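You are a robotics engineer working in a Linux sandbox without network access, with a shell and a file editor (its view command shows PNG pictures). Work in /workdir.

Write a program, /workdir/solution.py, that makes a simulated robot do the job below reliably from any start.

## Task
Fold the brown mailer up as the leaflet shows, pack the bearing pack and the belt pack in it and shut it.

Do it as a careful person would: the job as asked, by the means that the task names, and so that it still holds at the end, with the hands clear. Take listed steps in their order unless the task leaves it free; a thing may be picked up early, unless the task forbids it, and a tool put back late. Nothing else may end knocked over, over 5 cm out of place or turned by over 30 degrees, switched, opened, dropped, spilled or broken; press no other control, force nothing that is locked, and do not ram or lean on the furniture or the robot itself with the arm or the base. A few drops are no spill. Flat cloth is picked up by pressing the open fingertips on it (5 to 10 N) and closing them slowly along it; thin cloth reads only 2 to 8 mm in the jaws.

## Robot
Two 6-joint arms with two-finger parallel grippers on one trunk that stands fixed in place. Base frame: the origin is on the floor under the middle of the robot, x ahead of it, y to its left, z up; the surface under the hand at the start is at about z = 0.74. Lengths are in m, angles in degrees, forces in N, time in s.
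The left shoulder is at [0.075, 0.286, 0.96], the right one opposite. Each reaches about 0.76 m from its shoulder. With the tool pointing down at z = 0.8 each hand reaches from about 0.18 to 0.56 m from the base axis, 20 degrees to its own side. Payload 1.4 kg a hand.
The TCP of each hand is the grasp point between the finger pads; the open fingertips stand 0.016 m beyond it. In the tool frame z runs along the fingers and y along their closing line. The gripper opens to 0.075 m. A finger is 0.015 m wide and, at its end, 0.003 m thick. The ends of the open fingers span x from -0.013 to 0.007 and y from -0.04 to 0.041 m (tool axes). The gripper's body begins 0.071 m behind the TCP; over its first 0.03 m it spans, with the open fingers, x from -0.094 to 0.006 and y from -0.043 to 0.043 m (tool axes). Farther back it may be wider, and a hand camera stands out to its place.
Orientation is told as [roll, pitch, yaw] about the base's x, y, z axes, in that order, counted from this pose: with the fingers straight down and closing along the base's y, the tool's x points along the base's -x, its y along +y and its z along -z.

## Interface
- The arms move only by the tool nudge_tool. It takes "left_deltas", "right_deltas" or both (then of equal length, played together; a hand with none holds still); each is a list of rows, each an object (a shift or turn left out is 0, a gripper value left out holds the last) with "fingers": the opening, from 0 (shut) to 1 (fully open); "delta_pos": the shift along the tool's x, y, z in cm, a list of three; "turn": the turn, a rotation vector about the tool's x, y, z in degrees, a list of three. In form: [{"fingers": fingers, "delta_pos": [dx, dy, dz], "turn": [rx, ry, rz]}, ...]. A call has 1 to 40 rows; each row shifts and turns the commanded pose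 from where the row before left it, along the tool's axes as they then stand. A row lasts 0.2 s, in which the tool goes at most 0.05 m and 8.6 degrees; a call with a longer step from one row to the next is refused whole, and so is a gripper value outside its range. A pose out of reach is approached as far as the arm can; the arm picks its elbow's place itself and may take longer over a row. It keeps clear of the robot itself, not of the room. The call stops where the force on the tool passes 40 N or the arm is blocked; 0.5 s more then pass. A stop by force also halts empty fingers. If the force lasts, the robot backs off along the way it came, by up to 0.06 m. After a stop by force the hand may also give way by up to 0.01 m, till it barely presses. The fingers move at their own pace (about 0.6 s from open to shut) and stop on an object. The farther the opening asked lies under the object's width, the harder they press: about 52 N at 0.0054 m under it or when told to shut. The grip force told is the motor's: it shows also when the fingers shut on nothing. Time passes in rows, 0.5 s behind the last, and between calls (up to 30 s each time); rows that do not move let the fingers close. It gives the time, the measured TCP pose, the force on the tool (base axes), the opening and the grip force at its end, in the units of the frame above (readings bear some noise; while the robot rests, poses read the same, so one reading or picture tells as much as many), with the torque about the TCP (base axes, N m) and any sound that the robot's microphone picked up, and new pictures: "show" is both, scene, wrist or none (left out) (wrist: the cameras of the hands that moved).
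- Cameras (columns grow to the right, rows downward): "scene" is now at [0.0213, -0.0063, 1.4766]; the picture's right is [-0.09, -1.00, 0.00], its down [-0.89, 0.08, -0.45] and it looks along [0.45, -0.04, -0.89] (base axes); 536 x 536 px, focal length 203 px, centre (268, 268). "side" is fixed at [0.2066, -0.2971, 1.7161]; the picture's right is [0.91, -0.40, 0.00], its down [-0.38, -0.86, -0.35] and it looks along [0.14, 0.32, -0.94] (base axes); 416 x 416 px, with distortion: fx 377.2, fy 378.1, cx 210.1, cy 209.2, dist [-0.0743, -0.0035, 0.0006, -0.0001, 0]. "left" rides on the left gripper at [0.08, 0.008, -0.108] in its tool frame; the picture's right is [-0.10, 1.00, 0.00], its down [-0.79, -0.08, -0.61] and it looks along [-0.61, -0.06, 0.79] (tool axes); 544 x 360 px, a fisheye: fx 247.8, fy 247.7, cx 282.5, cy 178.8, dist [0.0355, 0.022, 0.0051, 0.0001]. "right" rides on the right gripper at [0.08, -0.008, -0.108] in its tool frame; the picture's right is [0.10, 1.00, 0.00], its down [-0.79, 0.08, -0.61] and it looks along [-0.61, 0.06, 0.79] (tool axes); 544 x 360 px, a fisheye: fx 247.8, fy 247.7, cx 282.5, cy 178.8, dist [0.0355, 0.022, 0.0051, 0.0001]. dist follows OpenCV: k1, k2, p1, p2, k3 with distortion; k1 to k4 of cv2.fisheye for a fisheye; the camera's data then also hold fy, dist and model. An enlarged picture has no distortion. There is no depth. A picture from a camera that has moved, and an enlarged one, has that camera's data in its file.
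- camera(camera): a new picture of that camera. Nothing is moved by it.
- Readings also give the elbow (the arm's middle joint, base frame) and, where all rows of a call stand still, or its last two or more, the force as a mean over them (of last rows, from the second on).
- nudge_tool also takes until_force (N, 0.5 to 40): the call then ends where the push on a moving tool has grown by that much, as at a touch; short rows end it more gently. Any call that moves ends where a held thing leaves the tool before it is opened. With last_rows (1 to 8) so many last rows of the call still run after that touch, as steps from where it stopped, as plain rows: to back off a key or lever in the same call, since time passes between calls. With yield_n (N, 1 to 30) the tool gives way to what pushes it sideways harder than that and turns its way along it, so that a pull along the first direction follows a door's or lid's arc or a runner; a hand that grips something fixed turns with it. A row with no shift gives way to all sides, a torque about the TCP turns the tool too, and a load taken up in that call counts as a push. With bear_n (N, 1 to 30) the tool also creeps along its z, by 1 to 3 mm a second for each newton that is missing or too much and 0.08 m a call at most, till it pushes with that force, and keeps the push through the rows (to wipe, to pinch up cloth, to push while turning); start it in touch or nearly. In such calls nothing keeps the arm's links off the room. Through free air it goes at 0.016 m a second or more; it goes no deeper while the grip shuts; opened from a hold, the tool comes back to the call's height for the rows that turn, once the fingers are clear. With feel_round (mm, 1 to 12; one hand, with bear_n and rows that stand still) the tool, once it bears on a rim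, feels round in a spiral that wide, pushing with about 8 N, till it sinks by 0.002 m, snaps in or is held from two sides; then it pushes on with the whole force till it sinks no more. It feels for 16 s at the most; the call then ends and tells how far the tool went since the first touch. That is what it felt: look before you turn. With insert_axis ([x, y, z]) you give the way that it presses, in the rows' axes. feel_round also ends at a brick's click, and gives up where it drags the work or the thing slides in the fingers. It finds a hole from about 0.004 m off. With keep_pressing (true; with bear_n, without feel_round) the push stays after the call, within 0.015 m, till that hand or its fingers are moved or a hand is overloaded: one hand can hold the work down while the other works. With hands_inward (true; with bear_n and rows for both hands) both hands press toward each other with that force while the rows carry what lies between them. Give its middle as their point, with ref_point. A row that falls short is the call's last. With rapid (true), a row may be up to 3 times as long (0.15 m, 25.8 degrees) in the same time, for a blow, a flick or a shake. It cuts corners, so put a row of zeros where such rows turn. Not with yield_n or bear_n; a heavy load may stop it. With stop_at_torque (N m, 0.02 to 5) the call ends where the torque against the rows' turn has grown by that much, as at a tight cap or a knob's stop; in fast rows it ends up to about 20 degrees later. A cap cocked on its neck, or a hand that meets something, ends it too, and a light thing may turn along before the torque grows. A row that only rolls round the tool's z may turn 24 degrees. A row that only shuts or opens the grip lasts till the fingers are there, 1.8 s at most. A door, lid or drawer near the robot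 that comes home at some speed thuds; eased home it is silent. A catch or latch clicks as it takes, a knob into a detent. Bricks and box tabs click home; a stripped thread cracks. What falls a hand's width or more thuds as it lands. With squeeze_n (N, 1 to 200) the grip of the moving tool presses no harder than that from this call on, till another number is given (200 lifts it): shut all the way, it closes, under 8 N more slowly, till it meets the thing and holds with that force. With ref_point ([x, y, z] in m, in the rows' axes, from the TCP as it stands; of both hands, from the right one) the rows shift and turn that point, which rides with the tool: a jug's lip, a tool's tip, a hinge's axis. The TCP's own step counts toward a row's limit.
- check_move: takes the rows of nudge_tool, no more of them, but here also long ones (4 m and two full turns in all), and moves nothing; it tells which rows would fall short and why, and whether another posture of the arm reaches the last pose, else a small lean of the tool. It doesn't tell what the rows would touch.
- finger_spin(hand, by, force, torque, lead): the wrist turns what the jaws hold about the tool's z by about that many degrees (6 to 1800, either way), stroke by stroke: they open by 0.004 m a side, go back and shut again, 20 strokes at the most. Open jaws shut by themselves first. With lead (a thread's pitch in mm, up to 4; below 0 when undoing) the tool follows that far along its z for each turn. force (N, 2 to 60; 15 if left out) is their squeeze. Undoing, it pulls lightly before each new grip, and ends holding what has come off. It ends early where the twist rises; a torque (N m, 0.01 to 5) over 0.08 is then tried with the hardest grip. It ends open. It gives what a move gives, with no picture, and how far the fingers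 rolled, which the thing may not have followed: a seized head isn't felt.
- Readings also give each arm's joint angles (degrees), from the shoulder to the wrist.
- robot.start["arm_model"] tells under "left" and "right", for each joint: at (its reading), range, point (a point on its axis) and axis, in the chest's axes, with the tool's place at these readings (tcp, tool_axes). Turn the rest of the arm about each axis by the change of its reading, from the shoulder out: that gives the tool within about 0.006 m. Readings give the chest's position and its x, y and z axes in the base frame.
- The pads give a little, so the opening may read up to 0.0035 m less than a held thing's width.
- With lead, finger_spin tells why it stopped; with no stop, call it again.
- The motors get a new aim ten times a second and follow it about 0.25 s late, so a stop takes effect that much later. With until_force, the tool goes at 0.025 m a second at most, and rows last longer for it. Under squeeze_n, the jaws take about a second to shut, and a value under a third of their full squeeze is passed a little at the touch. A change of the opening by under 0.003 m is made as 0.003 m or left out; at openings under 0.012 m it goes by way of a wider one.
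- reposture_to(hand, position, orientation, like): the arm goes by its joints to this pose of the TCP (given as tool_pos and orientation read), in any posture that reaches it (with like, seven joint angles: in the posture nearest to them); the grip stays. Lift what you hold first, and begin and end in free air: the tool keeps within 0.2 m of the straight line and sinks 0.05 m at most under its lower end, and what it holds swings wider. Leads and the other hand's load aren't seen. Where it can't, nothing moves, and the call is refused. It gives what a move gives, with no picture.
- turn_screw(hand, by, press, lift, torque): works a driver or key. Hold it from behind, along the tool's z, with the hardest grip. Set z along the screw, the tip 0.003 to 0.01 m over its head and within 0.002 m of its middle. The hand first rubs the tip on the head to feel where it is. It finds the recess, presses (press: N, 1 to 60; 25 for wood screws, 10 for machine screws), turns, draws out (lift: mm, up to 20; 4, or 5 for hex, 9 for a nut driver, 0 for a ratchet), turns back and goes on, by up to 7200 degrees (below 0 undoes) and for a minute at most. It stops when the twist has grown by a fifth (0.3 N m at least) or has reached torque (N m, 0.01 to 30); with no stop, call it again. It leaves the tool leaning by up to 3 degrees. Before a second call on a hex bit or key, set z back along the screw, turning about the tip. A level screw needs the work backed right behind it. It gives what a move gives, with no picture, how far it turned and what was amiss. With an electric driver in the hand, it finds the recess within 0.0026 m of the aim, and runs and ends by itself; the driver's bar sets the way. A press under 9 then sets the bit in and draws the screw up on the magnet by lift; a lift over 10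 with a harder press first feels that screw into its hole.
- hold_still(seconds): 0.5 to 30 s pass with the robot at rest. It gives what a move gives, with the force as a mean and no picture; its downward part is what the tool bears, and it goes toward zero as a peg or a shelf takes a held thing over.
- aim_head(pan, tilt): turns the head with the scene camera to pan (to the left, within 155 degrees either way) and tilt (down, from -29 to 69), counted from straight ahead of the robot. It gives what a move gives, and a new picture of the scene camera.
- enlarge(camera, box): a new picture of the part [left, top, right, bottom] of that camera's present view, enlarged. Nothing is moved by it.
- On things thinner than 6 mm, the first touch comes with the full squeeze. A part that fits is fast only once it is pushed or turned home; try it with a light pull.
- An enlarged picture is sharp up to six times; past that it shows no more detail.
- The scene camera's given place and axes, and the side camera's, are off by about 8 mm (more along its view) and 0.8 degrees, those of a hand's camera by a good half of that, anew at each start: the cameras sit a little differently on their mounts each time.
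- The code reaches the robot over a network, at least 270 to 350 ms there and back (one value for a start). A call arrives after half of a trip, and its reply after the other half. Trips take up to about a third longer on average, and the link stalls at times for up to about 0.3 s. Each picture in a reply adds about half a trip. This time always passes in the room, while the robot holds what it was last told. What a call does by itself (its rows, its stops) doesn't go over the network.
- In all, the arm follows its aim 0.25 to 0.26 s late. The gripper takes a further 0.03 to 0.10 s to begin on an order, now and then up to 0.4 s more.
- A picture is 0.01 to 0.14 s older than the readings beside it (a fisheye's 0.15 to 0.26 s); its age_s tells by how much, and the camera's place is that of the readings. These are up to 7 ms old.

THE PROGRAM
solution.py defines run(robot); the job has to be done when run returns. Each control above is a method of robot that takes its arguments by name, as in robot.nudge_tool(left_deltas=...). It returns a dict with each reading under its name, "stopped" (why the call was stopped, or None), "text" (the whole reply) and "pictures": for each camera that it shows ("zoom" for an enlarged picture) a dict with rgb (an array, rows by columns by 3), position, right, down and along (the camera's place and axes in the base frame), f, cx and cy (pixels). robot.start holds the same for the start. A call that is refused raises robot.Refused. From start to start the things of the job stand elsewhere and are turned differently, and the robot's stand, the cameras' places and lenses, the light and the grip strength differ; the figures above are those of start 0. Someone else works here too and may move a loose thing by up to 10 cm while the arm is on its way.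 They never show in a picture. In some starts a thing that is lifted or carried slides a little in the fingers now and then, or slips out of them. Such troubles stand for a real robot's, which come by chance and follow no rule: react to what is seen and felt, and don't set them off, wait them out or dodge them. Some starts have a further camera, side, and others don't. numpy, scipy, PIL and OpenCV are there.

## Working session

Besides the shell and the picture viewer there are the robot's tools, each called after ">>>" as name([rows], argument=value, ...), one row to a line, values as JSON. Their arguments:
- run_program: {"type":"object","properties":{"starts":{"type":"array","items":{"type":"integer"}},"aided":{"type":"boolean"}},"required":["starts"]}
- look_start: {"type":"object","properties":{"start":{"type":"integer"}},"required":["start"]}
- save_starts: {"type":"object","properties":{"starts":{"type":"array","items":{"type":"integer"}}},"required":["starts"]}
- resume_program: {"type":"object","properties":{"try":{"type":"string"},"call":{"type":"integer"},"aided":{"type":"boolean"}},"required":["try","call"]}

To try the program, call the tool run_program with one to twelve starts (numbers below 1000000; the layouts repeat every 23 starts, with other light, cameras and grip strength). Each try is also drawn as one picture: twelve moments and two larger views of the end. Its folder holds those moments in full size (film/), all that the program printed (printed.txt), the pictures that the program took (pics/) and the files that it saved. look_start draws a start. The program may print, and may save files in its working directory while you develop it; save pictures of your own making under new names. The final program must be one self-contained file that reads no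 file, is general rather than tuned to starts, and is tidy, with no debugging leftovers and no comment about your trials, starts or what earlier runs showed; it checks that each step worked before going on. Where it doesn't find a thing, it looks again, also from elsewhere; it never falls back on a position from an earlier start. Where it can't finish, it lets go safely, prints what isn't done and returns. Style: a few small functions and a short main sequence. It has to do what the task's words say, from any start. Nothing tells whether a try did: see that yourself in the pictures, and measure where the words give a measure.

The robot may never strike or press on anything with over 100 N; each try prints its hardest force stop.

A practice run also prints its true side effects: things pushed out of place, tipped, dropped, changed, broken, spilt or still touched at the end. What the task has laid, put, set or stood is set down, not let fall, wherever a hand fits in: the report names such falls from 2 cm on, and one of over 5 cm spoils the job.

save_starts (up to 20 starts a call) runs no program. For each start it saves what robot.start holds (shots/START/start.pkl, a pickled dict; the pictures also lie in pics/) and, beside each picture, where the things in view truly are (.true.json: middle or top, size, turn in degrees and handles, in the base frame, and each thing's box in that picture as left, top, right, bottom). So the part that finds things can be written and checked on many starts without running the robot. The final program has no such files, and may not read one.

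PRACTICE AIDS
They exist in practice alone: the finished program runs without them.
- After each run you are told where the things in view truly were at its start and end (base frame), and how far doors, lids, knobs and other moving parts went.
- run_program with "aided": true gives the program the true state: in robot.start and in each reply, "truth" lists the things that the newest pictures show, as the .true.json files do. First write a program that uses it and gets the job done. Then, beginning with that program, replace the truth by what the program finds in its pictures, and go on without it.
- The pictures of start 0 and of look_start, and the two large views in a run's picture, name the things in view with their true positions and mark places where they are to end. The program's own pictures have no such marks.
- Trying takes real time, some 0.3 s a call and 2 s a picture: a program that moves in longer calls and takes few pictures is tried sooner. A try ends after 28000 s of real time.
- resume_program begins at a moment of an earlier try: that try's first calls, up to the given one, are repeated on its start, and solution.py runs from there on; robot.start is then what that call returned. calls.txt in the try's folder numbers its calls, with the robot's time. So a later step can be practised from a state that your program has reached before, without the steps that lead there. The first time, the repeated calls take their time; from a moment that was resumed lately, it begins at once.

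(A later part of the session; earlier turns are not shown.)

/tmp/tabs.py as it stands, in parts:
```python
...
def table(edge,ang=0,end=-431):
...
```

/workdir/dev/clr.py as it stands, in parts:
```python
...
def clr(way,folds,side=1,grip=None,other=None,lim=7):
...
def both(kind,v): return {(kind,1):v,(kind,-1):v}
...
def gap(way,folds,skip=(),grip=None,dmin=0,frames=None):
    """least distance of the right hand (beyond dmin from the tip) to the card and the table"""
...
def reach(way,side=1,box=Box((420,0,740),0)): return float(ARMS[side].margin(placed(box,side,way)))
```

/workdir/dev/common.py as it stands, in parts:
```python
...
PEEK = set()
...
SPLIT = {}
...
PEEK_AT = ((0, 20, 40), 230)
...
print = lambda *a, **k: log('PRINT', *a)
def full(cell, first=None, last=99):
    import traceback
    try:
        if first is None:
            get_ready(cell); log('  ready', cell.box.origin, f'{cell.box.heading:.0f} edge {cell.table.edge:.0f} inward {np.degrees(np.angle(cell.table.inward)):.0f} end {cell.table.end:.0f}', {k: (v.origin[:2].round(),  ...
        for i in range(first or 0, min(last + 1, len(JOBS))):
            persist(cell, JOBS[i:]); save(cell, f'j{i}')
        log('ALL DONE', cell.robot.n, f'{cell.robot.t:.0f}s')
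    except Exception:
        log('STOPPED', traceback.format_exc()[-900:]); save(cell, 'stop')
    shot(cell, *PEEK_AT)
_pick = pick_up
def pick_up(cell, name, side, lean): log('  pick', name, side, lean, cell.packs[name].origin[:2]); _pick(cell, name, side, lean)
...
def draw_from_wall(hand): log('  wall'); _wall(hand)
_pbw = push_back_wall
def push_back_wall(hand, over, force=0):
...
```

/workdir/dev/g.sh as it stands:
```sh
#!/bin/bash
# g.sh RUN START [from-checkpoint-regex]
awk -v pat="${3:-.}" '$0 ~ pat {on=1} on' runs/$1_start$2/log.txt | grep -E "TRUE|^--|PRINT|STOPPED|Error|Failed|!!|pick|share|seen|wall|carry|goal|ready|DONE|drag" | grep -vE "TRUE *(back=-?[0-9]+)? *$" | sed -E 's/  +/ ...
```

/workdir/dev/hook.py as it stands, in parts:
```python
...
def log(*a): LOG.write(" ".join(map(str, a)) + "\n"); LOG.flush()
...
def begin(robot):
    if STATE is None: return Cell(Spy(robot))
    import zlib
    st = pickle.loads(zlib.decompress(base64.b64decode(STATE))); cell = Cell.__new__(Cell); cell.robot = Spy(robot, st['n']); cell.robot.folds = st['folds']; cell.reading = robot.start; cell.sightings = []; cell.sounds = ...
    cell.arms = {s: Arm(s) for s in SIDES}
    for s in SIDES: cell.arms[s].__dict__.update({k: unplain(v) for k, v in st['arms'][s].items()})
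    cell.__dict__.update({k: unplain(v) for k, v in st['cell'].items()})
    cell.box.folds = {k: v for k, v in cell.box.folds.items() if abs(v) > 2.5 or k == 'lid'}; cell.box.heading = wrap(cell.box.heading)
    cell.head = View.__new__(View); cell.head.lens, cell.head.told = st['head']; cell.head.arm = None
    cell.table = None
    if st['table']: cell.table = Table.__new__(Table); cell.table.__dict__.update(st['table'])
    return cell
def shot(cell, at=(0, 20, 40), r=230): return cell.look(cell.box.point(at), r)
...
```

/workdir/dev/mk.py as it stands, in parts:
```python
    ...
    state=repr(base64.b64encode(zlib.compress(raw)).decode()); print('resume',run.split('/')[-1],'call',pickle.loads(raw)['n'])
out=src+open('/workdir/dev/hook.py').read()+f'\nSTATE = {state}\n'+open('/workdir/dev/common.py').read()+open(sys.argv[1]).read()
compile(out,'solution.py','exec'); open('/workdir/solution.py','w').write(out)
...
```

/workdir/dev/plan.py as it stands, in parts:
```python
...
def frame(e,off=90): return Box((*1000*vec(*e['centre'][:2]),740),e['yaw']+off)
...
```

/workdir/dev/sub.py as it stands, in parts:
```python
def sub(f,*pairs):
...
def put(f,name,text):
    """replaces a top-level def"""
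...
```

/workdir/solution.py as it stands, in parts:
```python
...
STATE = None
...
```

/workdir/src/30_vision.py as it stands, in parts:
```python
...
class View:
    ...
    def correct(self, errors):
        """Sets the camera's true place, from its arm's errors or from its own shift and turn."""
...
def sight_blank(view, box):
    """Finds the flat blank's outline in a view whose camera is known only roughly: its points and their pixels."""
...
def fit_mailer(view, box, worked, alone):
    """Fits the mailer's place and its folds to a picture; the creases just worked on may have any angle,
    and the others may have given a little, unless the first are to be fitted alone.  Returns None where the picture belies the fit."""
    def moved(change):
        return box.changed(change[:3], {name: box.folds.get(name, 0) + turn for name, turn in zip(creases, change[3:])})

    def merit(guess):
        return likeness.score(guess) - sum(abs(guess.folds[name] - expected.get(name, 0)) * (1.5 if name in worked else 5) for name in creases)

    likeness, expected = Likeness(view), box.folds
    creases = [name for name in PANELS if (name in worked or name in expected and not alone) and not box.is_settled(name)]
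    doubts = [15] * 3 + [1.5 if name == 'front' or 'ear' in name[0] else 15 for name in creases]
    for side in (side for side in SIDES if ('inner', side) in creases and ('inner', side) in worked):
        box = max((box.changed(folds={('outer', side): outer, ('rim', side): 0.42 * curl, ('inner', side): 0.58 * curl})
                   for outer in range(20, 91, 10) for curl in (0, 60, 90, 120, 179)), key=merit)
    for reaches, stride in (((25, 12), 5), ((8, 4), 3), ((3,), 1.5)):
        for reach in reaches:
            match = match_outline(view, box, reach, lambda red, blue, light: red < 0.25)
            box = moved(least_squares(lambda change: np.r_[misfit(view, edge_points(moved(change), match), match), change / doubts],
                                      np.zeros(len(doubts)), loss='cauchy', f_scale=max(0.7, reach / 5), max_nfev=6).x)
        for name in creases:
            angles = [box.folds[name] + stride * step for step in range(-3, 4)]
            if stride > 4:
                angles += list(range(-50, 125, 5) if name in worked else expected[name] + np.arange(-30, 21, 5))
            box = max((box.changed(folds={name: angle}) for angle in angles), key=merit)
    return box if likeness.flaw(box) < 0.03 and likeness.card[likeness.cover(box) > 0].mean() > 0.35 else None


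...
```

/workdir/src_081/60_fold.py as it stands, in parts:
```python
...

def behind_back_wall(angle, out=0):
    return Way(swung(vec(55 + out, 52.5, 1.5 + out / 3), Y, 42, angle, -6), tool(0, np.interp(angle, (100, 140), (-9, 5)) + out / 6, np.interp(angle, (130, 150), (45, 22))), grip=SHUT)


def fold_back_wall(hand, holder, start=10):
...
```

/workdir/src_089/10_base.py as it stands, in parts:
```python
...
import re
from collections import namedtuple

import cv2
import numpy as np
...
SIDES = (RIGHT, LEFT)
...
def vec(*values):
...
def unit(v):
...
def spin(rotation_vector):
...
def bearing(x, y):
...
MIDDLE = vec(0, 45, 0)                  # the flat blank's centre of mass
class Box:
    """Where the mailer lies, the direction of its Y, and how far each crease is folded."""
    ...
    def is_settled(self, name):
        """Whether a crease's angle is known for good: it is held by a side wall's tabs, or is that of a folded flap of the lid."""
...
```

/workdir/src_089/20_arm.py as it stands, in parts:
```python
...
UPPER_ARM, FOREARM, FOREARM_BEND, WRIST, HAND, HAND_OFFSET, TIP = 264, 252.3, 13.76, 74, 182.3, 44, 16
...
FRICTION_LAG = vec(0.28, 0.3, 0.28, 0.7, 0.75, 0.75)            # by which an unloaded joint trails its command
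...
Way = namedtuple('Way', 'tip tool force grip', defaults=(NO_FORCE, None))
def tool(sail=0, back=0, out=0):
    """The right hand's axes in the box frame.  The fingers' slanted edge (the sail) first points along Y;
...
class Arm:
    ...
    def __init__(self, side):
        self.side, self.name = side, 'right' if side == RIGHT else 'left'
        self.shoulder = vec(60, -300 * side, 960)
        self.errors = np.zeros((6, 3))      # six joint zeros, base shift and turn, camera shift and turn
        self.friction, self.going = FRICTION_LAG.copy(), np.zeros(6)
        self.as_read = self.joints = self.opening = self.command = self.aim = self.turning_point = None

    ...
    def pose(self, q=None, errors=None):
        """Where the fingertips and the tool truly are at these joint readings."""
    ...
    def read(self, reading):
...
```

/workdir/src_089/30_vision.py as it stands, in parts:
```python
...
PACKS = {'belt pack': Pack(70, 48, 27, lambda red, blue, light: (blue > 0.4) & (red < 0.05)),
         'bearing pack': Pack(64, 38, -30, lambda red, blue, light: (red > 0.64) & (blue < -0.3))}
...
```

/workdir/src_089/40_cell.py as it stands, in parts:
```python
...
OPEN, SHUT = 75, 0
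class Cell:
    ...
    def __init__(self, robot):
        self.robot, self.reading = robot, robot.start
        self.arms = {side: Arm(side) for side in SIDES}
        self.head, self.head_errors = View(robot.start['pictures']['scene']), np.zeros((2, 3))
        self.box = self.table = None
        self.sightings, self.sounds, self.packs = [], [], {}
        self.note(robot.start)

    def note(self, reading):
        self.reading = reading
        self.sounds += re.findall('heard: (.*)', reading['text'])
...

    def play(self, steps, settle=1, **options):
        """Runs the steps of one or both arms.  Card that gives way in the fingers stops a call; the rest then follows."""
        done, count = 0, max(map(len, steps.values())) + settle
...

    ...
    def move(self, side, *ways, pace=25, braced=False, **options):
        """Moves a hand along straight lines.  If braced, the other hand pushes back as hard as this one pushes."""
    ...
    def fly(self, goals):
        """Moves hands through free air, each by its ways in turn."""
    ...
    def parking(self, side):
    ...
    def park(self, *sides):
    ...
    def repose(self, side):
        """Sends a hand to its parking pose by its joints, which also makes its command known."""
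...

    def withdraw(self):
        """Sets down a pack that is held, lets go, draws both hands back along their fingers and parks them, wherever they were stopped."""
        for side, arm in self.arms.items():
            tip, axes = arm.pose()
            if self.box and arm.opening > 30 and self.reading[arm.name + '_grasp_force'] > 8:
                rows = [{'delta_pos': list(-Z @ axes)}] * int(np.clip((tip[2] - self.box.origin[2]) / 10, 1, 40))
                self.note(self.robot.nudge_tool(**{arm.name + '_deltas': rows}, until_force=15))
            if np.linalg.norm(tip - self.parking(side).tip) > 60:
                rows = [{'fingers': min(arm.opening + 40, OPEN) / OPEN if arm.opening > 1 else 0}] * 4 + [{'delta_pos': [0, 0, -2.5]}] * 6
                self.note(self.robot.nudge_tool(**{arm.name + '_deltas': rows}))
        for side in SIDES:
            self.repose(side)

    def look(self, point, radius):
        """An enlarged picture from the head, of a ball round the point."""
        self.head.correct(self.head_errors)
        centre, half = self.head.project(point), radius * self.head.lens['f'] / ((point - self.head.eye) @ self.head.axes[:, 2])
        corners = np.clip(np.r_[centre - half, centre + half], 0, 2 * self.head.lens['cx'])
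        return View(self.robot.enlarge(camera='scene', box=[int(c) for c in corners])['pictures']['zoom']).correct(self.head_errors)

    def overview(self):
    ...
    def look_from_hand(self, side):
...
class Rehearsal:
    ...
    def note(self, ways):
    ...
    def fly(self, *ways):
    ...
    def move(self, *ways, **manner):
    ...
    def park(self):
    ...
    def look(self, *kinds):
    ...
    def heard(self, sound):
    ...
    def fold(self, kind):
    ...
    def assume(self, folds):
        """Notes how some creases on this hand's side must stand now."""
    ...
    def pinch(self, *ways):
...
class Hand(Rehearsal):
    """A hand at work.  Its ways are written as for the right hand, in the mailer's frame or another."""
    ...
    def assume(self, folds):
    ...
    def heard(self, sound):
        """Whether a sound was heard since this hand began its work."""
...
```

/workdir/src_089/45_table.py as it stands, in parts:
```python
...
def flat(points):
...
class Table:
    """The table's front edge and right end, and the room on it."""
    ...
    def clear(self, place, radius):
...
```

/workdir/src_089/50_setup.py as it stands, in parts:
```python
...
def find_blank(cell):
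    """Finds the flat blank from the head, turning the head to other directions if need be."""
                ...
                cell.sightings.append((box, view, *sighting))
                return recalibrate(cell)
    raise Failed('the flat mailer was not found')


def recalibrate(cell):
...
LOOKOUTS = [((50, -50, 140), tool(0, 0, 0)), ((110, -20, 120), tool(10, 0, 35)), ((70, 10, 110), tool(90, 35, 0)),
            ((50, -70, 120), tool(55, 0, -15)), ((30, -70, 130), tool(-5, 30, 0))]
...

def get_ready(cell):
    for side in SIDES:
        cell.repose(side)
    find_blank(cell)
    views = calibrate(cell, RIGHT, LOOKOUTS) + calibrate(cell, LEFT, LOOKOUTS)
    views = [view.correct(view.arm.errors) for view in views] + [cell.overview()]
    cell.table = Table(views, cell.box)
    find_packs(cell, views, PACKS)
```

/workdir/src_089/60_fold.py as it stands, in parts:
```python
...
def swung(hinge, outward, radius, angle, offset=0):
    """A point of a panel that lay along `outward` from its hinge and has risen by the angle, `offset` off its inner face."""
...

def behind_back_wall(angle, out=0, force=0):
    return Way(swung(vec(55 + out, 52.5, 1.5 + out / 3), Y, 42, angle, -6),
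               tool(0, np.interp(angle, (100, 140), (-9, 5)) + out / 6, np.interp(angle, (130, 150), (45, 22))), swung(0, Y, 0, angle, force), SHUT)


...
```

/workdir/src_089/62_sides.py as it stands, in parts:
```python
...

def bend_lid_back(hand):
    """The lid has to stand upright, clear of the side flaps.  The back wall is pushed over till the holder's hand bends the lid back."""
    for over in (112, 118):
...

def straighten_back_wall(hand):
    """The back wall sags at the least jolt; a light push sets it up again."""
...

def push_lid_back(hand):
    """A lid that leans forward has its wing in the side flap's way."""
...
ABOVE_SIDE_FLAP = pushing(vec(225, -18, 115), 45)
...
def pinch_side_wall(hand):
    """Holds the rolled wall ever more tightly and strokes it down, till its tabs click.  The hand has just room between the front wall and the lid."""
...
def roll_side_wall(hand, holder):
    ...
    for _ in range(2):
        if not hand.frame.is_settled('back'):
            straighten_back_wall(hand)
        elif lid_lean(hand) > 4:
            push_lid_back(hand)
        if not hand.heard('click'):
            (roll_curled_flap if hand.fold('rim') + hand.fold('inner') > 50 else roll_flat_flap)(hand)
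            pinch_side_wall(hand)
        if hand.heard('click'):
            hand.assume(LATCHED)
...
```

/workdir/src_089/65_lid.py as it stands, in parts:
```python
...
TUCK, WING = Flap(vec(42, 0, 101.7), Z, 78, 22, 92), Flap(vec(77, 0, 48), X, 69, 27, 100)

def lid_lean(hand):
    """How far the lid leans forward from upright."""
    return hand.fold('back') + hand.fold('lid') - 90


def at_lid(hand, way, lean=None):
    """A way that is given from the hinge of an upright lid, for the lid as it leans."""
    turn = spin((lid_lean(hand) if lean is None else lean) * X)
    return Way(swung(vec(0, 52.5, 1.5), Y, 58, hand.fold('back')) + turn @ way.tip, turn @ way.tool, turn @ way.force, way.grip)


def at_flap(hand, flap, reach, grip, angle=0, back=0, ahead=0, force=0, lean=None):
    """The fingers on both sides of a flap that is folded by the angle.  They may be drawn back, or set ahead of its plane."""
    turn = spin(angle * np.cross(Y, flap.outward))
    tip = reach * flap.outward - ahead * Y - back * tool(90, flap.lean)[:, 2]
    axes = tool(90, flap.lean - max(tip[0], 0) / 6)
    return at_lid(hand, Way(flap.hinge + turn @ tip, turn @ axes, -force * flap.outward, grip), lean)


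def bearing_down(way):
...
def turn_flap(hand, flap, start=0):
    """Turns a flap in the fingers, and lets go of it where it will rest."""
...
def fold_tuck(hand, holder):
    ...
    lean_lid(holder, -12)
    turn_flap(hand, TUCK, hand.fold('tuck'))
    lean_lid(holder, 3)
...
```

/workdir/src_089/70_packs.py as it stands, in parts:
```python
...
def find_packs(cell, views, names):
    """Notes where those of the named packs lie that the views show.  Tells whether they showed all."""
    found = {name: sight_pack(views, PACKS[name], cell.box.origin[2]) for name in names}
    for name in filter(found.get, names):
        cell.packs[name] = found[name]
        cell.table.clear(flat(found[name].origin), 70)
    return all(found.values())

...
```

```bash
cd /workdir; cat dev/sub.py; dev/g.sh 089 26 'checkpoint j5' | head -70; echo ------; dev/g.sh 089 28 'checkpoint j5' | head -90
```

```text
def sub(f,*pairs):
    import glob
    f=glob.glob(f'/workdir/src/{f}*')[0]; s=open(f).read()
    for a,b in pairs:
        if a not in s: print('!!! NOT FOUND',f,a[:70])
        s=s.replace(a,b)
    open(f,'w').write(s)
def put(f,name,text):
    """replaces a top-level def"""
    import glob,re
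    f=glob.glob(f'/workdir/src/{f}*')[0]; s=open(f).read()
    m=re.search(r'^def %s\(.*?(?=^\S|\Z)'%name,s,re.S|re.M)
    m=re.compile(r'^def %s\(.*?\n(?=^\S|\Z)'%name,re.S|re.M).search(s)
    open(f,'w').write(s[:m.start()]+(text.strip('\n')+'\n\n\n' if text.strip() else '')+s[m.end():])
-- fold two ears in fold_ears 1 6
 [149] TRUE [0.397, -0.007, 0.742] 0.0 tilt 0 back=86 front=90
 seen [401.5 -0.8 742.5] 1.3 lid=5 back=85
 push back wall 112
 [152] TRUE [0.395, -0.008, 0.742] -1.0 tilt 0 back=88 backER=-19
 seen [399.8 -1.7 742.5] 0.2 lid=-1 back=88
 [165] TRUE [0.395, -0.008, 0.742] 0.0 tilt 0 backER=79 frontER=87
 seen [399.9 -1.8 742.5] 0.4 back=74 frontER=88 backER=79
-- fold two ears in fold_ears -1 9
 [169] TRUE [0.39, -0.008, 0.741] 0.0 tilt 0 back=73 front=91 lid=-1
 seen [394.1 -1.3 742.5] 0.4 lid=-1 back=74
 [182] TRUE [0.39, -0.007, 0.741] -1.0 tilt 0 backEL=80 frontEL=84
 seen [394.4 -0.8 742.5] 0.4 frontEL=86 backEL=81
-- lift a side flap lift_side_flap 1 10
 [186] TRUE [0.387, -0.008, 0.742] 0.0 tilt 0 back=71
 seen [391.4 -1.2 742.5] 0.5 
 [195] TRUE [0.392, -0.002, 0.741] 1.0 tilt 0 innerR=1 outerR=32 rimR=1
 seen [396.7 5.2 742.5] 1.5 outerR=34
-- roll a side wall in roll_side_wall 1 7
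 [200] TRUE [0.389, -0.002, 0.742] 1.0 tilt 0 back=72
 seen [393.4 5.1 742.5] 1.8 lid=-2 back=74 outerR=33 rimR=-2 innerR=4
 push back wall 102
 [205] TRUE [0.394, -0.002, 0.742] 1.0 tilt 0 back=66 front=90 backER=88 frontER=89 innerR=84 outerR=88 rimR=55 wingR=27
 !! 206 stopped in row 2 (right hand): the held thing left the tool; the commanded pose is now the measured one row 2 (right hand): the held thing left the tool; the comm
 [218] TRUE [0.396, -0.003, 0.742] 1.0 tilt 1 back=68 lid=1 frontER=87 innerR=72 rimR=30
 seen [401.6 4.2 742.5] 2.0 lid=-13 back=79 outerR=51 rimR=54 innerR=46
 push back wall 102
 [223] TRUE [0.392, -0.002, 0.741] 1.0 tilt 0 back=84 backER=90 frontER=90 outerR=90 wingR=23
 [225] TRUE [0.392, -0.003, 0.742] 1.0 tilt 0 back=84 innerR=110 outerR=88 rimR=45
 !! 227 stopped in row 5 (right hand): the held thing left the tool; the commanded pose is now the measured one row 5 (right hand): the held thing left the tool; the comm
 !! 230 stopped in row 5 (right hand): the held thing left the tool; the commanded pose is now the measured one row 5 (right hand): the held thing left the tool; the comm
 [238] TRUE [0.389, -0.015, 0.747] -1.0 tilt 3 back=82 frontER=87 innerR=73 outerL=3 rimR=32
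 seen [395.7 -1.4 742.5] 1.4 lid=-25 back=99 outerR=40 rimR=67 innerR=40
 [242] TRUE [0.39, -0.014, 0.741] 0.0 tilt 0 backER=80 outerL=1 outerR=52
 seen [394.5 -6.7 742.5] 0.5 lid=-1 back=83 outerR=49 rimR=51 innerR=55
PRINT roll a side wall in: the result is not as it should be
-- roll a side wall in roll_side_wall 1 9
 [247] TRUE [0.385, -0.014, 0.742] 0.0 tilt 0 back=81
 seen [389.7 -7.4 742.5] 0.6 lid=-18 back=95 outerR=51 rimR=52 innerR=54
 push back wall 102
 [252] TRUE [0.388, -0.013, 0.742] 0.0 tilt 0 back=85 backER=90 frontER=90 outerR=90 wingR=21
 [254] TRUE [0.388, -0.014, 0.742] 0.0 tilt 0 back=85 backER=89 innerR=108 outerR=88 rimR=44
 !! 256 stopped in row 5 (right hand): the held thing left the tool; the commanded pose is now the measured one row 5 (right hand): the held thing left the tool; the comm
 [267] TRUE [0.382, -0.025, 0.746] -2.0 tilt 2 back=82 lid=-0 frontER=87 innerR=73 outerL=2 rimR=32
 seen [389. -12. 742.5] -0.0 lid=-25 back=100 outerR=45 rimR=66 innerR=30
 push back wall 102
 [272] TRUE [0.384, -0.017, 0.743] 0.0 tilt 1 back=86 backER=90 frontER=90 outerL=1 outerR=90
 [274] TRUE [0.384, -0.017, 0.742] -1.0 tilt 0 back=86 front=90 innerR=111 outerR=89 rimR=46
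 !! 279 stopped in row 5 (right hand): the held thing left the tool; the commanded pose is now the measured one row 5 (right hand): the held thing left the tool; the comm
 [287] TRUE [0.38, -0.031, 0.747] -2.0 tilt 3 back=83 frontER=87 innerR=74 outerL=3 rimR=32
 seen [387.4 -17.1 742.5] -0.5 lid=-23 back=99 outerR=43 rimR=74 innerR=26
 [291] TRUE [0.381, -0.029, 0.741] -2.0 tilt 0 backER=81 outerL=0 outerR=51
 seen [386.6 -22.4 742.5] -1.1 lid=-1 back=84 outerR=49 rimR=51 innerR=57
PRINT roll a side wall in: the result is not as it should be
-- roll a side wall in roll_side_wall 1 8
 [296] TRUE [0.379, -0.029, 0.742] -1.0 tilt 0 back=82
 seen [383.7 -21.8 742.5] -0.5 lid=-19 back=96 outerR=51 rimR=55 innerR=48
 push back wall 102
 [301] TRUE [0.38, -0.029, 0.742] -1.0 tilt 0 back=86 backER=90 frontER=90 outerR=90 wingR=20
 [303] TRUE [0.381, -0.03, 0.742] -1.0 tilt 0 back=86 innerR=108 outerR=88 rimR=46
 !! 309 stopped in row 1 (right hand): the held thing left the tool; the commanded pose is now the measured one row 1 (right hand): the held thing left the tool; the comm
 !! 314 stopped in row 2 (right hand): the force on the tool passed its limit at 40 N (the readings are from after the stop); the commanded pose is now the measured one [
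PRINT roll a side wall in: a move was cut short: stopped in row 2 (right hand): the force on the tool passed its limit at 40 N (the readings are from after the stop); the
 [319] TRUE [0.37, -0.037, 0.741] -3.0 tilt 0 front=82 backER=81 frontER=87 innerR=74 outerR=52 rimR=32
 seen [375. -30.5 742.5] -2.8 lid=-1 outerR=51 rimR=53 innerR=54
 goal [391.3 -12.3 742.5] 1 5
 carry
 [326] TRUE [0.381, -0.022, 0.741] 0.0 tilt 0 backER=80 frontER=86 outerR=42
 seen [386.4 -15.1 742.5] 0.6 outerR=39 rimR=64 innerR=44
-- roll a side wall in roll_side_wall 1 9
------
 goal [389.6 -60.2 742.1] 1 8
 carry
 [127] TRUE [0.406, -0.052, 0.742] 1.0 tilt 0 front=79
 seen [390.7 -57. 742.1] 0.5 back=81 front=79
-- fold two ears in fold_ears 1 11
 [131] TRUE [0.404, -0.052, 0.742] 2.0 tilt 0 back=82 front=90
 seen [388.1 -58. 742.1] 1.5 lid=5 back=60
 push back wall 112
 [134] TRUE [0.4, -0.054, 0.742] 0.0 tilt 0 back=88
 seen [384.6 -59.7 742.1] -0.7 lid=0 back=53
 [147] TRUE [0.401, -0.053, 0.742] 0.0 tilt 0 front=80 backER=81 frontER=84
 seen [385.2 -57.9 742.1] -0.2 back=77 frontER=85 backER=81
-- fold two ears in fold_ears -1 10
 [151] TRUE [0.396, -0.053, 0.742] 0.0 tilt 0 back=77 front=91 lid=-1 backEL=-26
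 seen [380.5 -57.4 742.1] -0.4 lid=-15 back=77
 [164] TRUE [0.396, -0.053, 0.741] 0.0 tilt 0 front=80 frontEL=86
 seen [380.5 -57.7 742.1] -0.4 lid=-9 back=72 frontEL=86 backEL=81
-- lift a side flap lift_side_flap 1 13
 [168] TRUE [0.397, -0.056, 0.743] 1.0 tilt 1 back=72 front=88 backEL=79
 seen [382.2 -61.9 742.1] 0.3 
 !! 171 stopped in row 5 (right hand): the force on the tool passed its limit at 40 N (the readings are from after the stop); the commanded pose is now the measured one [
PRINT lift a side flap: a move was cut short: stopped in row 5 (right hand): the force on the tool passed its limit at 40 N (the readings are from after the stop); the co
 !! 172 stopped in row 10 (right hand): the arm was blocked; the commanded pose is now the measured one []
 [176] TRUE [0.391, -0.052, 0.741] 1.0 tilt 0 front=73 rimR=1
 seen [375.1 -57. 742.1] -0.0 front=74 outerR=1
-- lift a side flap lift_side_flap 1 11
 [180] TRUE [0.397, -0.058, 0.743] 1.0 tilt 1 back=75 front=88
 seen [382.8 -64.5 742.1] 0.4 
 [189] TRUE [0.396, -0.047, 0.741] 2.0 tilt 0 front=80 innerR=1 outerR=30
 seen [380.3 -52.2 742.1] 1.7 lid=-3 front=79 outerR=31
-- roll a side wall in roll_side_wall 1 7
 [194] TRUE [0.394, -0.047, 0.742] 3.0 tilt 0 back=76 front=90
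 seen [378.4 -52.3 742.1] 2.4 lid=-10 back=77 outerR=32 rimR=-1 innerR=0
 push back wall 102
 [199] TRUE [0.396, -0.048, 0.742] 2.0 tilt 0 back=85 backER=90 frontER=90 innerR=41 outerR=90 rimR=96
 !! 201 stopped in row 5 (right hand): the held thing left the tool; the commanded pose is now the measured one row 5 (right hand): the held thing left the tool; the comm
 !! 205 None ['heard: click, click']
 [211] TRUE [0.393, -0.052, 0.741] 2.0 tilt 0 tuck=-0 innerR=98 rimR=81
 seen [377.1 -56.5 742.1] 1.2 lid=-3 outerR=90 rimR=81 innerR=99
-- lift a side flap lift_side_flap -1 12
 [215] TRUE [0.391, -0.051, 0.742] 1.0 tilt 1 back=88
 seen [376.4 -55.4 742.1] 0.6 
 [224] TRUE [0.393, -0.054, 0.741] 2.0 tilt 0 innerL=1 rimL=1
 seen [377.8 -59.4 742.1] 1.4 outerL=34
-- roll a side wall in roll_side_wall -1 5
 [229] TRUE [0.391, -0.054, 0.741] 1.0 tilt 0 back=88
 seen [375.2 -58.1 742.1] 0.8 lid=-3 back=90 outerL=33 rimL=-2 innerL=7
 [231] TRUE [0.394, -0.052, 0.742] 2.0 tilt 0 back=88 backEL=89 frontEL=89 innerL=42 outerL=88 rimL=94
 !! 233 stopped in row 5 (left hand): the held thing left the tool; the commanded pose is now the measured one row 5 (left hand): the held thing left the tool; the comman
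 !! 237 None ['heard: click, click']
 [243] TRUE [0.391, -0.048, 0.741] 3.0 tilt 0 rimL=81
 seen [375.2 -52.4 742.1] 2.5 outerL=90 rimL=81 innerL=99
 belt pack share 0.00
-- belt pack reach_berths 1 15
 pick belt pack 1 33 [ 377. -432.]
 [249] TRUE outerL=90
 [254] TRUE back=89 innerL=99
 seen [375.2 -52.5 742.1] 2.5 
 [261] TRUE [0.395, -0.046, 0.741] 4.0 tilt 0 
 seen [378.8 -50.9 742.1] 3.8 
 belt pack share 0.42
 bearing pack share 0.02
-- bearing pack reach_berths -1 16
 pick bearing pack -1 33 [259.9 283. ]
 seen [378.8 -50.7 742.1] 3.8 
 seen [378.8 -50.8 742.1] 3.8 
 bearing pack share 0.66
 goal [422.8 -74.4 742.1] 1 3
 carry
 [287] TRUE [0.436, -0.063, 0.741] 2.0 tilt 0 
PRINT fold the tuck flap: the mailer is not where, or not folded as, it should be
 seen [419.3 -67.9 742.1] 1.4 tuck=-36
-- fold the tuck flap fold_tuck -1 10
 [298] TRUE [0.431, -0.061, 0.742] 2.0 tilt 0 back=90 lid=-4
 seen [414.7 -66.4 742.1] 1.4 
PRINT fold the tuck flap: the left hand cannot reach its work
 !! 300 None ["right hand out of reach, approached as far as the arm can: row 1 (row 1: the arm can't take that pose from this posture; short by 0.0 m and 4.0 degrees)"]
 [303] TRUE [0.392, -0.082, 0.741] -24.0 tilt 0 back=90 lid=1
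 seen [375.5 -86.9 742.1] -24.2 lid=2 tuck=-2
 goal [422.8 -74.4 742.1] 1 3
 carry
 [312] TRUE [0.438, -0.069, 0.741] 0.0 tilt 0 back=90
 seen [421.3 -73.6 742.1] 0.1 tuck=-26
-- fold the tuck flap fold_tuck -1 12
 [316] TRUE [0.433, -0.068, 0.742] 0.0 tilt 0 back=90 lid=-2
 seen [417. -72.7 742.1] 0.1 
PRINT fold the tuck flap: the left hand cannot reach its work
 !! 318 None ["right hand out of reach, approached as far as the arm can: row 1 (row 1: the arm can't take that pose from this posture; short by 0.0 m and 4.0 degrees)"]
 [321] TRUE [0.395, -0.085, 0.741] -24.0 tilt 0 back=90 lid=1 wingR=1
 seen [378.1 -89.4 742.1] -24.8 lid=2 tuck=-1
```

```bash
cd /workdir; ls /tmp/ld.py || cp dev/ld.py /tmp/ld.py; cat dev/ld.py; cat > /tmp/c1.py <<'E'
exec(open('/workdir/dev/clr.py').read())
def F(back,lid,flap=(32,0,0)): return {'back':back,'lid':lid,'front':90,**both('back ear',80),**both('front ear',85),('outer',1):flap[0],('rim',1):flap[1],('inner',1):flap[2]}
def W(angle,x,lean,bk,out=0,rad=42): return Way(swung(vec(x+out,52.5,1.5+out/3),Y,rad,angle,-6),tool(0,bk+out/6,lean),grip=0)
for x,lean,bk,rad in ((55,45,-9,42),(70,55,-9,42),(70,60,-9,42),(74,62,-9,42),(70,55,-9,36),(70,58,-14,38),(72,58,-9,36),(72,55,-5,34),(72,62,-5,36)):
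    out=[]
    for back,lid in ((64,-3),(70,-3),(76,0)):
        g=min(gap(W(50,x,lean,bk,o,rad),F(back,lid),dmin=14) for o in (0,10,20,40,70,110))
        g2=min(gap(W(a,x,lean,bk,0,rad),F(max(back,min(a,94)),lid),dmin=14,skip=('back',)) for a in (60,back,80,85,95))
        out.append(f'{g[0]:.0f} {g[1]} / {g2[0]:.0f} {g2[1]}')
    gc=min(gap(W(a,x,lean,bk,o,rad),F(80,0,fl),dmin=30,skip=('back','lid',('wing',1))) for a,o in ((50,0),(50,40),(50,110),(80,0),(95,0)) for fl in ((40,0,0),(52,32,73)))
    print(x,lean,bk,rad,out,'flap %.0f %s'%gc,[round(min(reach(W(a,x,lean,bk,o,rad),1,Box((bx,0,740),0)) for a,o in ((50,110),(50,0),(102,0)))) for bx in (370,390,410,430)])
E
python3 /tmp/c1.py
```

```text
/tmp/ld.py
import os,pickle,time,glob,json,sys; os.chdir('/tmp')
for f in sorted(glob.glob('/workdir/src/*.py')): exec(compile(open(f).read(),f,'exec'))
np.set_printoptions(precision=1,suppress=True,linewidth=200)
def loadviews(f):
    out=[]
    for lens,eye,axes,r,b,l in pickle.load(open(f,'rb')):
        v=View.__new__(View); v.lens,v.eye,v.axes=lens,eye,axes; v.red,v.blue,v.light=(x.astype('float32') for x in (r,b,l)); out.append(v)
    return out
55 45 -9 42 ['-1 wingR / -1 wingR', '-1 wingR / -1 wingR', '-1 wingR / -1 wingR'] flap 6 backER [18, 11, 5, -1]
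70 55 -9 42 ['-1 wingR / -1 wingR', '-1 wingR / -1 wingR', '4 wingR / -1 wingR'] flap 0 innerR [19, 13, 6, -1]
70 60 -9 42 ['-1 wingR / -1 wingR', '-1 wingR / -1 wingR', '5 table / -1 wingR'] flap 1 innerR [19, 13, 6, -1]
74 62 -9 42 ['-1 wingR / -1 wingR', '-0 wingR / -1 wingR', '-0 innerR / -1 wingR'] flap 2 table [19, 12, 5, -1]
70 55 -9 36 ['-1 wingR / -1 wingR', '-1 wingR / -1 wingR', '1 wingR / -1 wingR'] flap 1 innerR [21, 14, 7, 0]
70 58 -14 38 ['-1 wingR / -1 wingR', '-1 wingR / -1 wingR', '-0 table / -1 wingR'] flap -0 table [11, 4, -1, -1]
72 58 -9 36 ['-1 wingR / -1 wingR', '-1 wingR / -1 wingR', '3 table / -1 wingR'] flap 0 innerR [21, 14, 7, 0]
72 55 -5 34 ['-1 wingR / -1 wingR', '-1 wingR / -1 wingR', '-1 wingR / -1 wingR'] flap -0 innerR [28, 21, 15, 8]
72 62 -5 36 ['-0 wingR / -1 wingR', '-0 wingR / -1 wingR', '-0 innerR / -1 wingR'] flap -0 innerR [26, 21, 14, 8]
```

```bash
cd /workdir; grep checkpoint runs/089_start26/log.txt | head -30 | tr '\n' ';'; cat dev/ld2.py; cat dev/tb.py; cat > /tmp/c1.py <<'E'
exec(open('/workdir/dev/clr.py').read())
def F(back,lid,flap=(32,0,0),ear=80): return {'back':back,'lid':lid,'front':90,**both('back ear',ear),**both('front ear',85),('outer',1):flap[0],('rim',1):flap[1],('inner',1):flap[2]}
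def W(wall,lean,x,grip,L,h=56,t=-8,force=0):
    return Way(swung(vec(x,52.5,1.5),Y,58,wall)+spin(lean*X)@(h*Z),spin(t*X)@tool(90,L),-force*(Y+Z),grip)
holder=Way(swung(vec(38,-52.5,1.5),-Y,33,90),tool(90,38,2),grip=3)
for L in (40,50,60,69):
  for t in (-8,0):
    print(L,t,[round(min(reach(W(w,l,x,75,L,t=t),1,Box((bx,by,740),0)) for w,l,x in ((70,-22,150),(70,-22,54),(95,-8,54),(88,-4,150)))) for by in (-60,0,60) for bx in (370,390,410,430)])
for L in (50,60):
  for w,l,x,g in ((70,-22,150,75),(70,-22,100,75),(70,-22,54,75),(88,5,100,75),(88,5,54,75),(87,-5,54,40),(87,-5,100,40)):
    print(L,w,l,x,clr(W(w,l,x,g,L),F(w,l+90-w),other=holder,lim=12),'|',clr(W(w,l,x,g,L),F(w,l+90-w,(52,32,73)),lim=12))
E
python3 /tmp/c1.py
```

```text
== checkpoint cal call 27 t 49;== checkpoint j0 call 63 t 127;== checkpoint pre1_78 call 78 t 165;== checkpoint j1 call 88 t 198;== checkpoint pre2_88 call 88 t 198;== checkpoint j2 call 97 t 231;== checkpoint pre3_97 call 97 t 231;== checkpoint j3 call 116 t 276;== checkpoint pre4_116 call 116 t 276;== checkpoint j4 call 126 t 313;== checkpoint pre5_133 call 133 t 336;== checkpoint j5 call 145 t 376;== checkpoint pre6_145 call 145 t 376;== checkpoint j6 call 165 t 448;== checkpoint pre7_165 call 165 t 448;== checkpoint j7 call 182 t 510;== checkpoint pre8_182 call 182 t 510;== checkpoint j8 call 195 t 546;== checkpoint pre9_195 call 195 t 546;== checkpoint pre9_242 call 242 t 667;== checkpoint pre9_291 call 291 t 787;== checkpoint pre9_326 call 326 t 874;== checkpoint stop call 376 t 997;exec(open('/tmp/ld.py').read())
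from PIL import Image
def unplain(o): return Way(*o[1]) if o[0] == 'Way' else Box(*o[1:]) if o[0] == 'Box' else {k: unplain(v) for k, v in o[1].items()} if o[0] == 'dict' else o[1]
def loadcell(run,ck):
    st=pickle.load(open(glob.glob(f'/workdir/runs/{run}*')[-1]+f'/ck_{ck}.pkl','rb')); cell=Cell.__new__(Cell); cell.arms={s:Arm(s) for s in SIDES}
    for s in SIDES: cell.arms[s].__dict__.update({k: unplain(v) for k, v in st['arms'][s].items()})
    cell.__dict__.update({k: unplain(v) for k, v in st['cell'].items()})
    if st['table']: cell.table = Table.__new__(Table); cell.table.__dict__.update(st['table'])
    return cell
def loadpic(f):
    j=json.load(open(f[:-4]+'.json')); j['rgb']=np.array(Image.open(f).convert('RGB')); return j
exec(open('/workdir/dev/ld2.py').read())
def posed(view, box):
    probe, nudge = copy.copy(view), np.zeros(6)
    def residuals(nudge):
        probe.eye, probe.axes = view.eye + nudge[:3], spin(nudge[3:]) @ view.axes
        return np.r_[misfit(probe, points, match), nudge / (15, 15, 15, 4, 4, 4)]
    for reach in (40, 25, 12, 6, 3, 3):
        match = match_outline(probe, box, reach, is_table); points = edge_points(box, match)
        nudge = least_squares(residuals, nudge, loss='cauchy', f_scale=max(0.7, reach / 5)).x
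        errors = residuals(nudge)[:-6]
    good = abs(errors) < 1.5
    probe.q = (int(good.sum()), round(float(good.mean()),2) if len(good) else 0); probe.nudge = nudge
    return probe
def setup_views(run):
    d = glob.glob(f'/workdir/runs/{run}')[0]; cell = loadcell(run, 'cal'); n = pickle.load(open(d + '/ck_cal.pkl', 'rb'))['n']
    fs = sorted(glob.glob(d + '/pics/*.png')); fs = [f for f in fs if not os.path.basename(f).startswith('000')]
    wrist = [f for f in fs if f.endswith(('left.png', 'right.png'))][:10]; scene = [f for f in fs if f.endswith('scene.png') and f > wrist[-1]][0]
    views = [posed(View(loadpic(f)), cell.box) for f in wrist] + [View(loadpic(scene)).correct(cell.head_errors)]
    return cell, views
def table_image(table, views, box):
    count = np.sum([is_table(*from_above(v, box.origin[2])) for v in views], 0)
    im = np.zeros(count.shape + (3,), 'uint8'); im[..., 1] = np.clip(count * 50 + 60 * (count > 0), 0, 255); im[..., 2] = 150 * (table.distances > 0)
    im[(abs(table.depth(flat(GRID))) < 2) | (abs(table.from_end(flat(GRID))) < 2)] = (255, 0, 0)
    return im[::-1, ::-1]
if __name__ == '__main__':
    ims = []
    for run in sys.argv[1:]:
        cell, views = setup_views(run); t = Table(views, cell.box)
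        print(run, f'edge {t.edge:.0f} inward {np.angle(t.inward, deg=True):.1f} end {t.end:.0f}', [v.q for v in views[:-1]])
        ims.append(table_image(t, views, cell.box))
    while len(ims) % 3: ims.append(0 * ims[0])
    Image.fromarray(np.vstack([np.hstack(ims[i:i + 3]) for i in range(0, len(ims), 3)])).save('/tmp/a.png')
40 -8 [21, 17, 13, 7, 24, 17, 11, 5, 18, 12, 6, 0]
40 0 [29, 29, 24, 17, 34, 27, 21, 15, 27, 21, 15, 9]
50 -8 [19, 16, 12, 6, 30, 24, 17, 10, 26, 20, 14, 7]
50 0 [23, 23, 23, 17, 36, 33, 27, 20, 35, 29, 23, 17]
60 -8 [15, 12, 8, 2, 28, 25, 19, 12, 28, 28, 22, 15]
60 0 [14, 15, 15, 16, 28, 28, 28, 22, 30, 29, 29, 23]
69 -8 [4, 4, 0, -6, 19, 19, 19, 13, 19, 19, 19, 19]
69 0 [2, 3, 4, 5, 19, 19, 19, 19, 20, 20, 20, 20]
50 70 -22 150  | 
50 70 -22 100  | 
50 70 -22 54  | 
50 88 5 100  | 
50 88 5 54  | 
50 87 -5 54  | 
50 87 -5 100  | 
60 70 -22 150  | 
60 70 -22 100  | 
60 70 -22 54  | 
60 88 5 100  | 
60 88 5 54  | 
60 87 -5 54  | 
60 87 -5 100  | 
```

```bash
cd /workdir; cat > /tmp/e.py <<'E'
exec(open('/workdir/dev/sub.py').read())
put('60','push_back_wall','')
sub('60',("""def behind_back_wall(angle, out=0, force=0):
    return Way(swung(vec(55 + out, 52.5, 1.5 + out / 3), Y, 42, angle, -6),
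               tool(0, np.interp(angle, (100, 140), (-9, 5)) + out / 6, np.interp(angle, (130, 150), (45, 22))), swung(0, Y, 0, angle, force), SHUT)
""","""def behind_back_wall(angle, out=0):
    return Way(swung(vec(55 + out, 52.5, 1.5 + out / 3), Y, 42, angle, -6),
               tool(0, np.interp(angle, (100, 140), (-9, 5)) + out / 6, np.interp(angle, (130, 150), (45, 22))), grip=SHUT)
"""))
put('62','bend_lid_back','''
def lid_lean(hand):
    """How far the lid leans forward from upright."""
    return hand.fold('back') + hand.fold('lid') - 90


def stand_lid_up(hand):
    """The back wall sags at the least jolt, and a lid that leans forward is in the hands' way.
    Both are set right by pinching the lid and its wing from the side."""
    def astride(wall, lean, x, grip, force=0):
        return Way(swung(vec(x, 52.5, 1.5), Y, 58, wall) + spin(lean * X) @ (56 * Z), spin(-7 * X) @ tool(90, 48), -force * (Y + Z), grip)

    wall, lean = np.clip(hand.fold('back'), 70, 90), np.clip(lid_lean(hand), -20, 15)
    hand.fly(astride(wall, lean, 160, OPEN))
    hand.pinch(astride(wall, lean, 54, OPEN))
    hand.move(astride(94, -7, 54, SHUT, 3), astride(94, -7, 54, SHUT, 3), astride(86, -6, 54, SHUT), pace=10)
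    hand.move(astride(86, -6, 54, 50), astride(86, -6, 54, 50), astride(86, -6, 170, 50))
    hand.assume({'back': 86, 'lid': -2})
''')
put('62','straighten_back_wall','')
put('62','push_lid_back','')
put('65','lid_lean','')
sub('62',("""    bend_lid_back(hand)
""","""    if abs(lid_lean(hand) + 8) > 8 or hand.fold('lid') > 4:
        stand_lid_up(hand)
"""),("""        if not hand.frame.is_settled('back'):
            straighten_back_wall(hand)
        elif lid_lean(hand) > 4:
            push_lid_back(hand)
        if not hand.heard('click'):
            (roll_curled_flap if hand.fold('rim') + hand.fold('inner') > 50 else roll_flat_flap)(hand)
            pinch_side_wall(hand)
""","""        if not hand.frame.is_settled('back') or lid_lean(hand) > 3:
            stand_lid_up(hand)
            hand.fly(ABOVE_SIDE_FLAP)
        if not hand.heard('click'):
            (roll_curled_flap if hand.fold('rim') + hand.fold('inner') > 50 else roll_flat_flap)(hand)
            pinch_side_wall(hand)
"""))
sub('65',("turn_flap(hand, TUCK, hand.fold('tuck'))","turn_flap(hand, TUCK, max(hand.fold('tuck'), 0))"))
sub('30',("list(range(-50, 125, 5) if name in worked","list(range(-50 if 'ear' in name[0] else -10, 125, 5) if name in worked"))
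sub('40',("""        self.note(robot.start)

""","""        self.note(robot.start)
        self.take_as_told()

"""),("""    def play(self""","""    def take_as_told(self):
        \"\"\"Takes the measured poses for the commanded ones, as the robot does after a stop.\"\"\"
        for arm in self.arms.values():
            tip, axes = arm.as_read
            arm.command, arm.turning_point = (tip - TIP * axes[:, 2], axes), arm.joints if arm.turning_point is None else arm.turning_point

    def play(self"""))
E
python3 /tmp/e.py; sed -n 20,48p src/40_cell.py
```

```text
        self.sounds += re.findall('heard: (.*)', reading['text'])
        for arm in self.arms.values():
            arm.read(reading)

    def take_as_told(self):
        """Takes the measured poses for the commanded ones, as the robot does after a stop."""
        for arm in self.arms.values():
            tip, axes = arm.as_read
            arm.command, arm.turning_point = (tip - TIP * axes[:, 2], axes), arm.joints if arm.turning_point is None else arm.turning_point

    def play(self, steps, settle=1, **options):
        """Runs the steps of one or both arms.  Card that gives way in the fingers stops a call; the rest then follows."""
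        done, count = 0, max(map(len, steps.values())) + settle
        while done < count:
            plans = {self.arms[side]: self.arms[side].rows((part + part[-1:] * count)[done:min(count, done + 40)]) for side, part in steps.items()}
            self.note(self.robot.nudge_tool(**{arm.name + '_deltas': [row for row, _ in plan] for arm, plan in plans.items()}, **options))
            stopped = self.reading['stopped'] or ''
            gave_way = re.search(r'row (\d+).*left the tool', stopped)
            if not gave_way and (stopped or 'short' in self.reading['text']):
                raise Failed(f'a move was cut short: {stopped or "out of reach"}')
            ran = int(gave_way[1]) if gave_way else min(40, count - done)
            for arm, plan in plans.items():
                arm.command, arm.aim, arm.going, arm.turning_point = plan[ran - 1][1]
            for side, arm in self.arms.items() if gave_way else ():
                tip, axes = arm.as_read
                arm.command, steps = (tip - TIP * axes[:, 2], axes), {side: [arm.aim], **steps}
            done += ran

    def check_reach(self, side, ways):
```

```bash
cd /workdir; cat > /tmp/e.py <<'E'
exec(open('/workdir/dev/sub.py').read())
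s=open('/workdir/src/40_cell.py').read()
a=s.index('    def withdraw(self)'); b=s.index('    def look(self, point')
s=s[:a]+'''    def withdraw(self):
        """Sets down a pack that is held, lets go, draws both hands back along their fingers and parks them, wherever they were stopped."""
        def as_far_as_it_goes(side, *ways, **options):
            self.arms[side].aim = Way(*self.arms[side].pose())
            with suppress(Failed):
                self.play({side: self.arms[side].steps(ways, 25)}, **options)

        for side, arm in self.arms.items():
            tip, axes = arm.pose()
            if self.box and arm.opening > 30 and self.reading[arm.name + '_grasp_force'] > 8:
                as_far_as_it_goes(side, Way(vec(*tip[:2], self.box.origin[2]), axes), until_force=15)
                tip, axes = arm.pose()
            if np.linalg.norm(tip - self.parking(side).tip) > 60:
                as_far_as_it_goes(side, *[Way(tip, axes, grip=min(arm.opening + 40, OPEN) if arm.opening > 1 else SHUT)] * 4, Way(tip - 140 * axes[:, 2], axes))
        for side in SIDES:
            self.repose(side)

'''+s[b:]
open('/workdir/src/40_cell.py','w').write(s)
sub('40',("arm.command, arm.turning_point = (tip - TIP * axes[:, 2], axes), arm.joints if arm.turning_point is None else arm.turning_point","arm.command = tip - TIP * axes[:, 2], axes"),
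("""'short' in self.reading['text']):
""","""'short' in self.reading['text']):
                self.take_as_told()
"""),("""            for side, arm in self.arms.items() if gave_way else ():
                tip, axes = arm.as_read
                arm.command, steps = (tip - TIP * axes[:, 2], axes), {side: [arm.aim], **steps}
""","""            if gave_way:
                self.take_as_told()
                steps = {side: steps.get(side, [arm.aim]) for side, arm in self.arms.items()}
"""))
sub('20',("self.friction, self.going = FRICTION_LAG.copy(), np.zeros(6)","self.friction, self.going, self.turning_point = FRICTION_LAG.copy(), np.zeros(6), np.zeros(6)"),("self.command = self.aim = self.turning_point = None","self.command = self.aim = None"))
sub('10',("from collections import namedtuple\n","from collections import namedtuple\nfrom contextlib import suppress\n"))
put('50','calibrate','''
def calibrate(cell, side):
    """Looks at the blank from the hand in several postures and fits the arm's errors."""
    arm = cell.arms[side]
    toward = (cell.box.point(MIDDLE) - arm.shoulder) * (1, 1, 0)
    spot = arm.shoulder + unit(toward) * np.clip(np.linalg.norm(toward) - 30, 360, 450)
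    frame = Box((*spot[:2], cell.box.origin[2]), bearing(*toward[:2]) - 40 * side)
    for point, axes in LOOKOUTS:
        Hand(cell, side, frame).fly(Way(vec(*point), axes, grip=OPEN))
        view = cell.look_from_hand(side)
        sighting = sight_blank(view, cell.box)
        if sighting:
            cell.sightings.append((cell.box, view, *sighting))
            if sum(view.arm is arm for _, view, *_ in cell.sightings) == 1:
                recalibrate(cell)
    cell.park(side)
    recalibrate(cell)
''')
put('50','get_ready','''
def get_ready(cell):
    for side in SIDES:
        cell.repose(side)
    find_blank(cell)
    for side in SIDES:
        calibrate(cell, side)
    views = [view.correct(view.arm.errors) for _, view, *_ in cell.sightings if view.arm] + [cell.overview()]
    cell.table = Table(views, cell.box)
    find_packs(cell, views, PACKS)
    for pack in cell.packs.values():
        cell.table.clear(flat(pack.origin), 65)
''')
sub('70',("""    for name in filter(found.get, names):
        cell.packs[name] = found[name]
        cell.table.clear(flat(found[name].origin), 70)
""","""    cell.packs.update({name: frame for name, frame in found.items() if frame})
"""))
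s=open('/workdir/dev/common.py').read()
s=s.replace("    shot(cell, *PEEK_AT)\n_pick","    if cell.box: shot(cell, *PEEK_AT)\n_pick")
a=s.index('_pbw = push_back_wall'); s=s[:a]+'''_slu = stand_lid_up
def stand_lid_up(hand):
    if isinstance(hand, Hand): log('  stand lid up', f"{hand.fold('back'):.0f} {hand.fold('lid'):.0f}")
    _slu(hand)
    if isinstance(hand, Hand): shot(hand.cell, *PEEK_AT)
'''
open('/workdir/dev/common.py','w').write(s)
E
python3 /tmp/e.py; sed -i 's/wall|carry/wall|stand|carry/' dev/g.sh; cat > dev/x.py <<'E'
PEEK |= {'roll_flat_flap', 'roll_curled_flap', 'stand_lid_up'}
def run(robot): full(begin(robot), 6, 11)
E
python3 dev/mk.py dev/x.py 089_start26 pre6_145; python3 dev/tb.py 089_start35 089_start28 089_start26
```

```text
resume 089_start26 call 145
dry run: worst margin 10 ('right', array([85., -8., 22.])) lowest body [27, 'right', array([188., -20.,   7.])]
089_start35 edge 234 inward 0.0 end -477 [(294, 1.0), (293, 1.0), (256, 0.99), (246, 0.99), (277, 1.0), (270, 1.0), (285, 1.0), (289, 0.99), (237, 1.0), (322, 1.0)]
089_start28 edge 168 inward -0.3 end -481 [(243, 0.99), (239, 0.99), (247, 0.99), (269, 0.93), (280, 0.99), (226, 0.99), (224, 0.99), (236, 0.98), (216, 0.99), (258, 1.0)]
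089_start26 edge 286 inward 0.7 end -476 [(238, 1.0), (227, 1.0), (229, 0.99), (217, 1.0), (275, 0.99), (216, 1.0), (189, 1.0), (222, 1.0), (157, 1.0), (262, 1.0)]
```

```bash
cd /workdir; cat > /tmp/e.py <<'E'
exec(open('/workdir/dev/sub.py').read())
sub('70',("""    cell.packs.update({name: frame for name, frame in found.items() if frame})
""","""    for name in filter(found.get, names):
        if name not in cell.packs:
            cell.table.clear(flat(found[name].origin), 65)
        cell.packs[name] = found[name]
"""))
sub('50',("""    for pack in cell.packs.values():
        cell.table.clear(flat(pack.origin), 65)
""",""))
s=open('/workdir/dev/hook.py').read().replace("if STATE is None: return","if STATE is None or robot.start.get('t', 9) < 1: return"); open('/workdir/dev/hook.py','w').write(s)
E
python3 /tmp/e.py; cat > dev/x.py <<'E'
SPLIT['lift_front_wall'] = 6; PEEK |= {'fold_back_wall', 'shut_lid', 'roll_flat_flap', 'roll_curled_flap'}
def run(robot):
    if robot.start.get('t', 9) < 1: return full(begin(robot))
    PEEK.add('stand_lid_up'); full(begin(robot), 6, 11)
E
python3 dev/mk.py dev/x.py 089_start26 pre6_145
```

```text
resume 089_start26 call 145
dry run: worst margin 10 ('right', array([85., -8., 22.])) lowest body [27, 'right', array([188., -20.,   7.])]
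```

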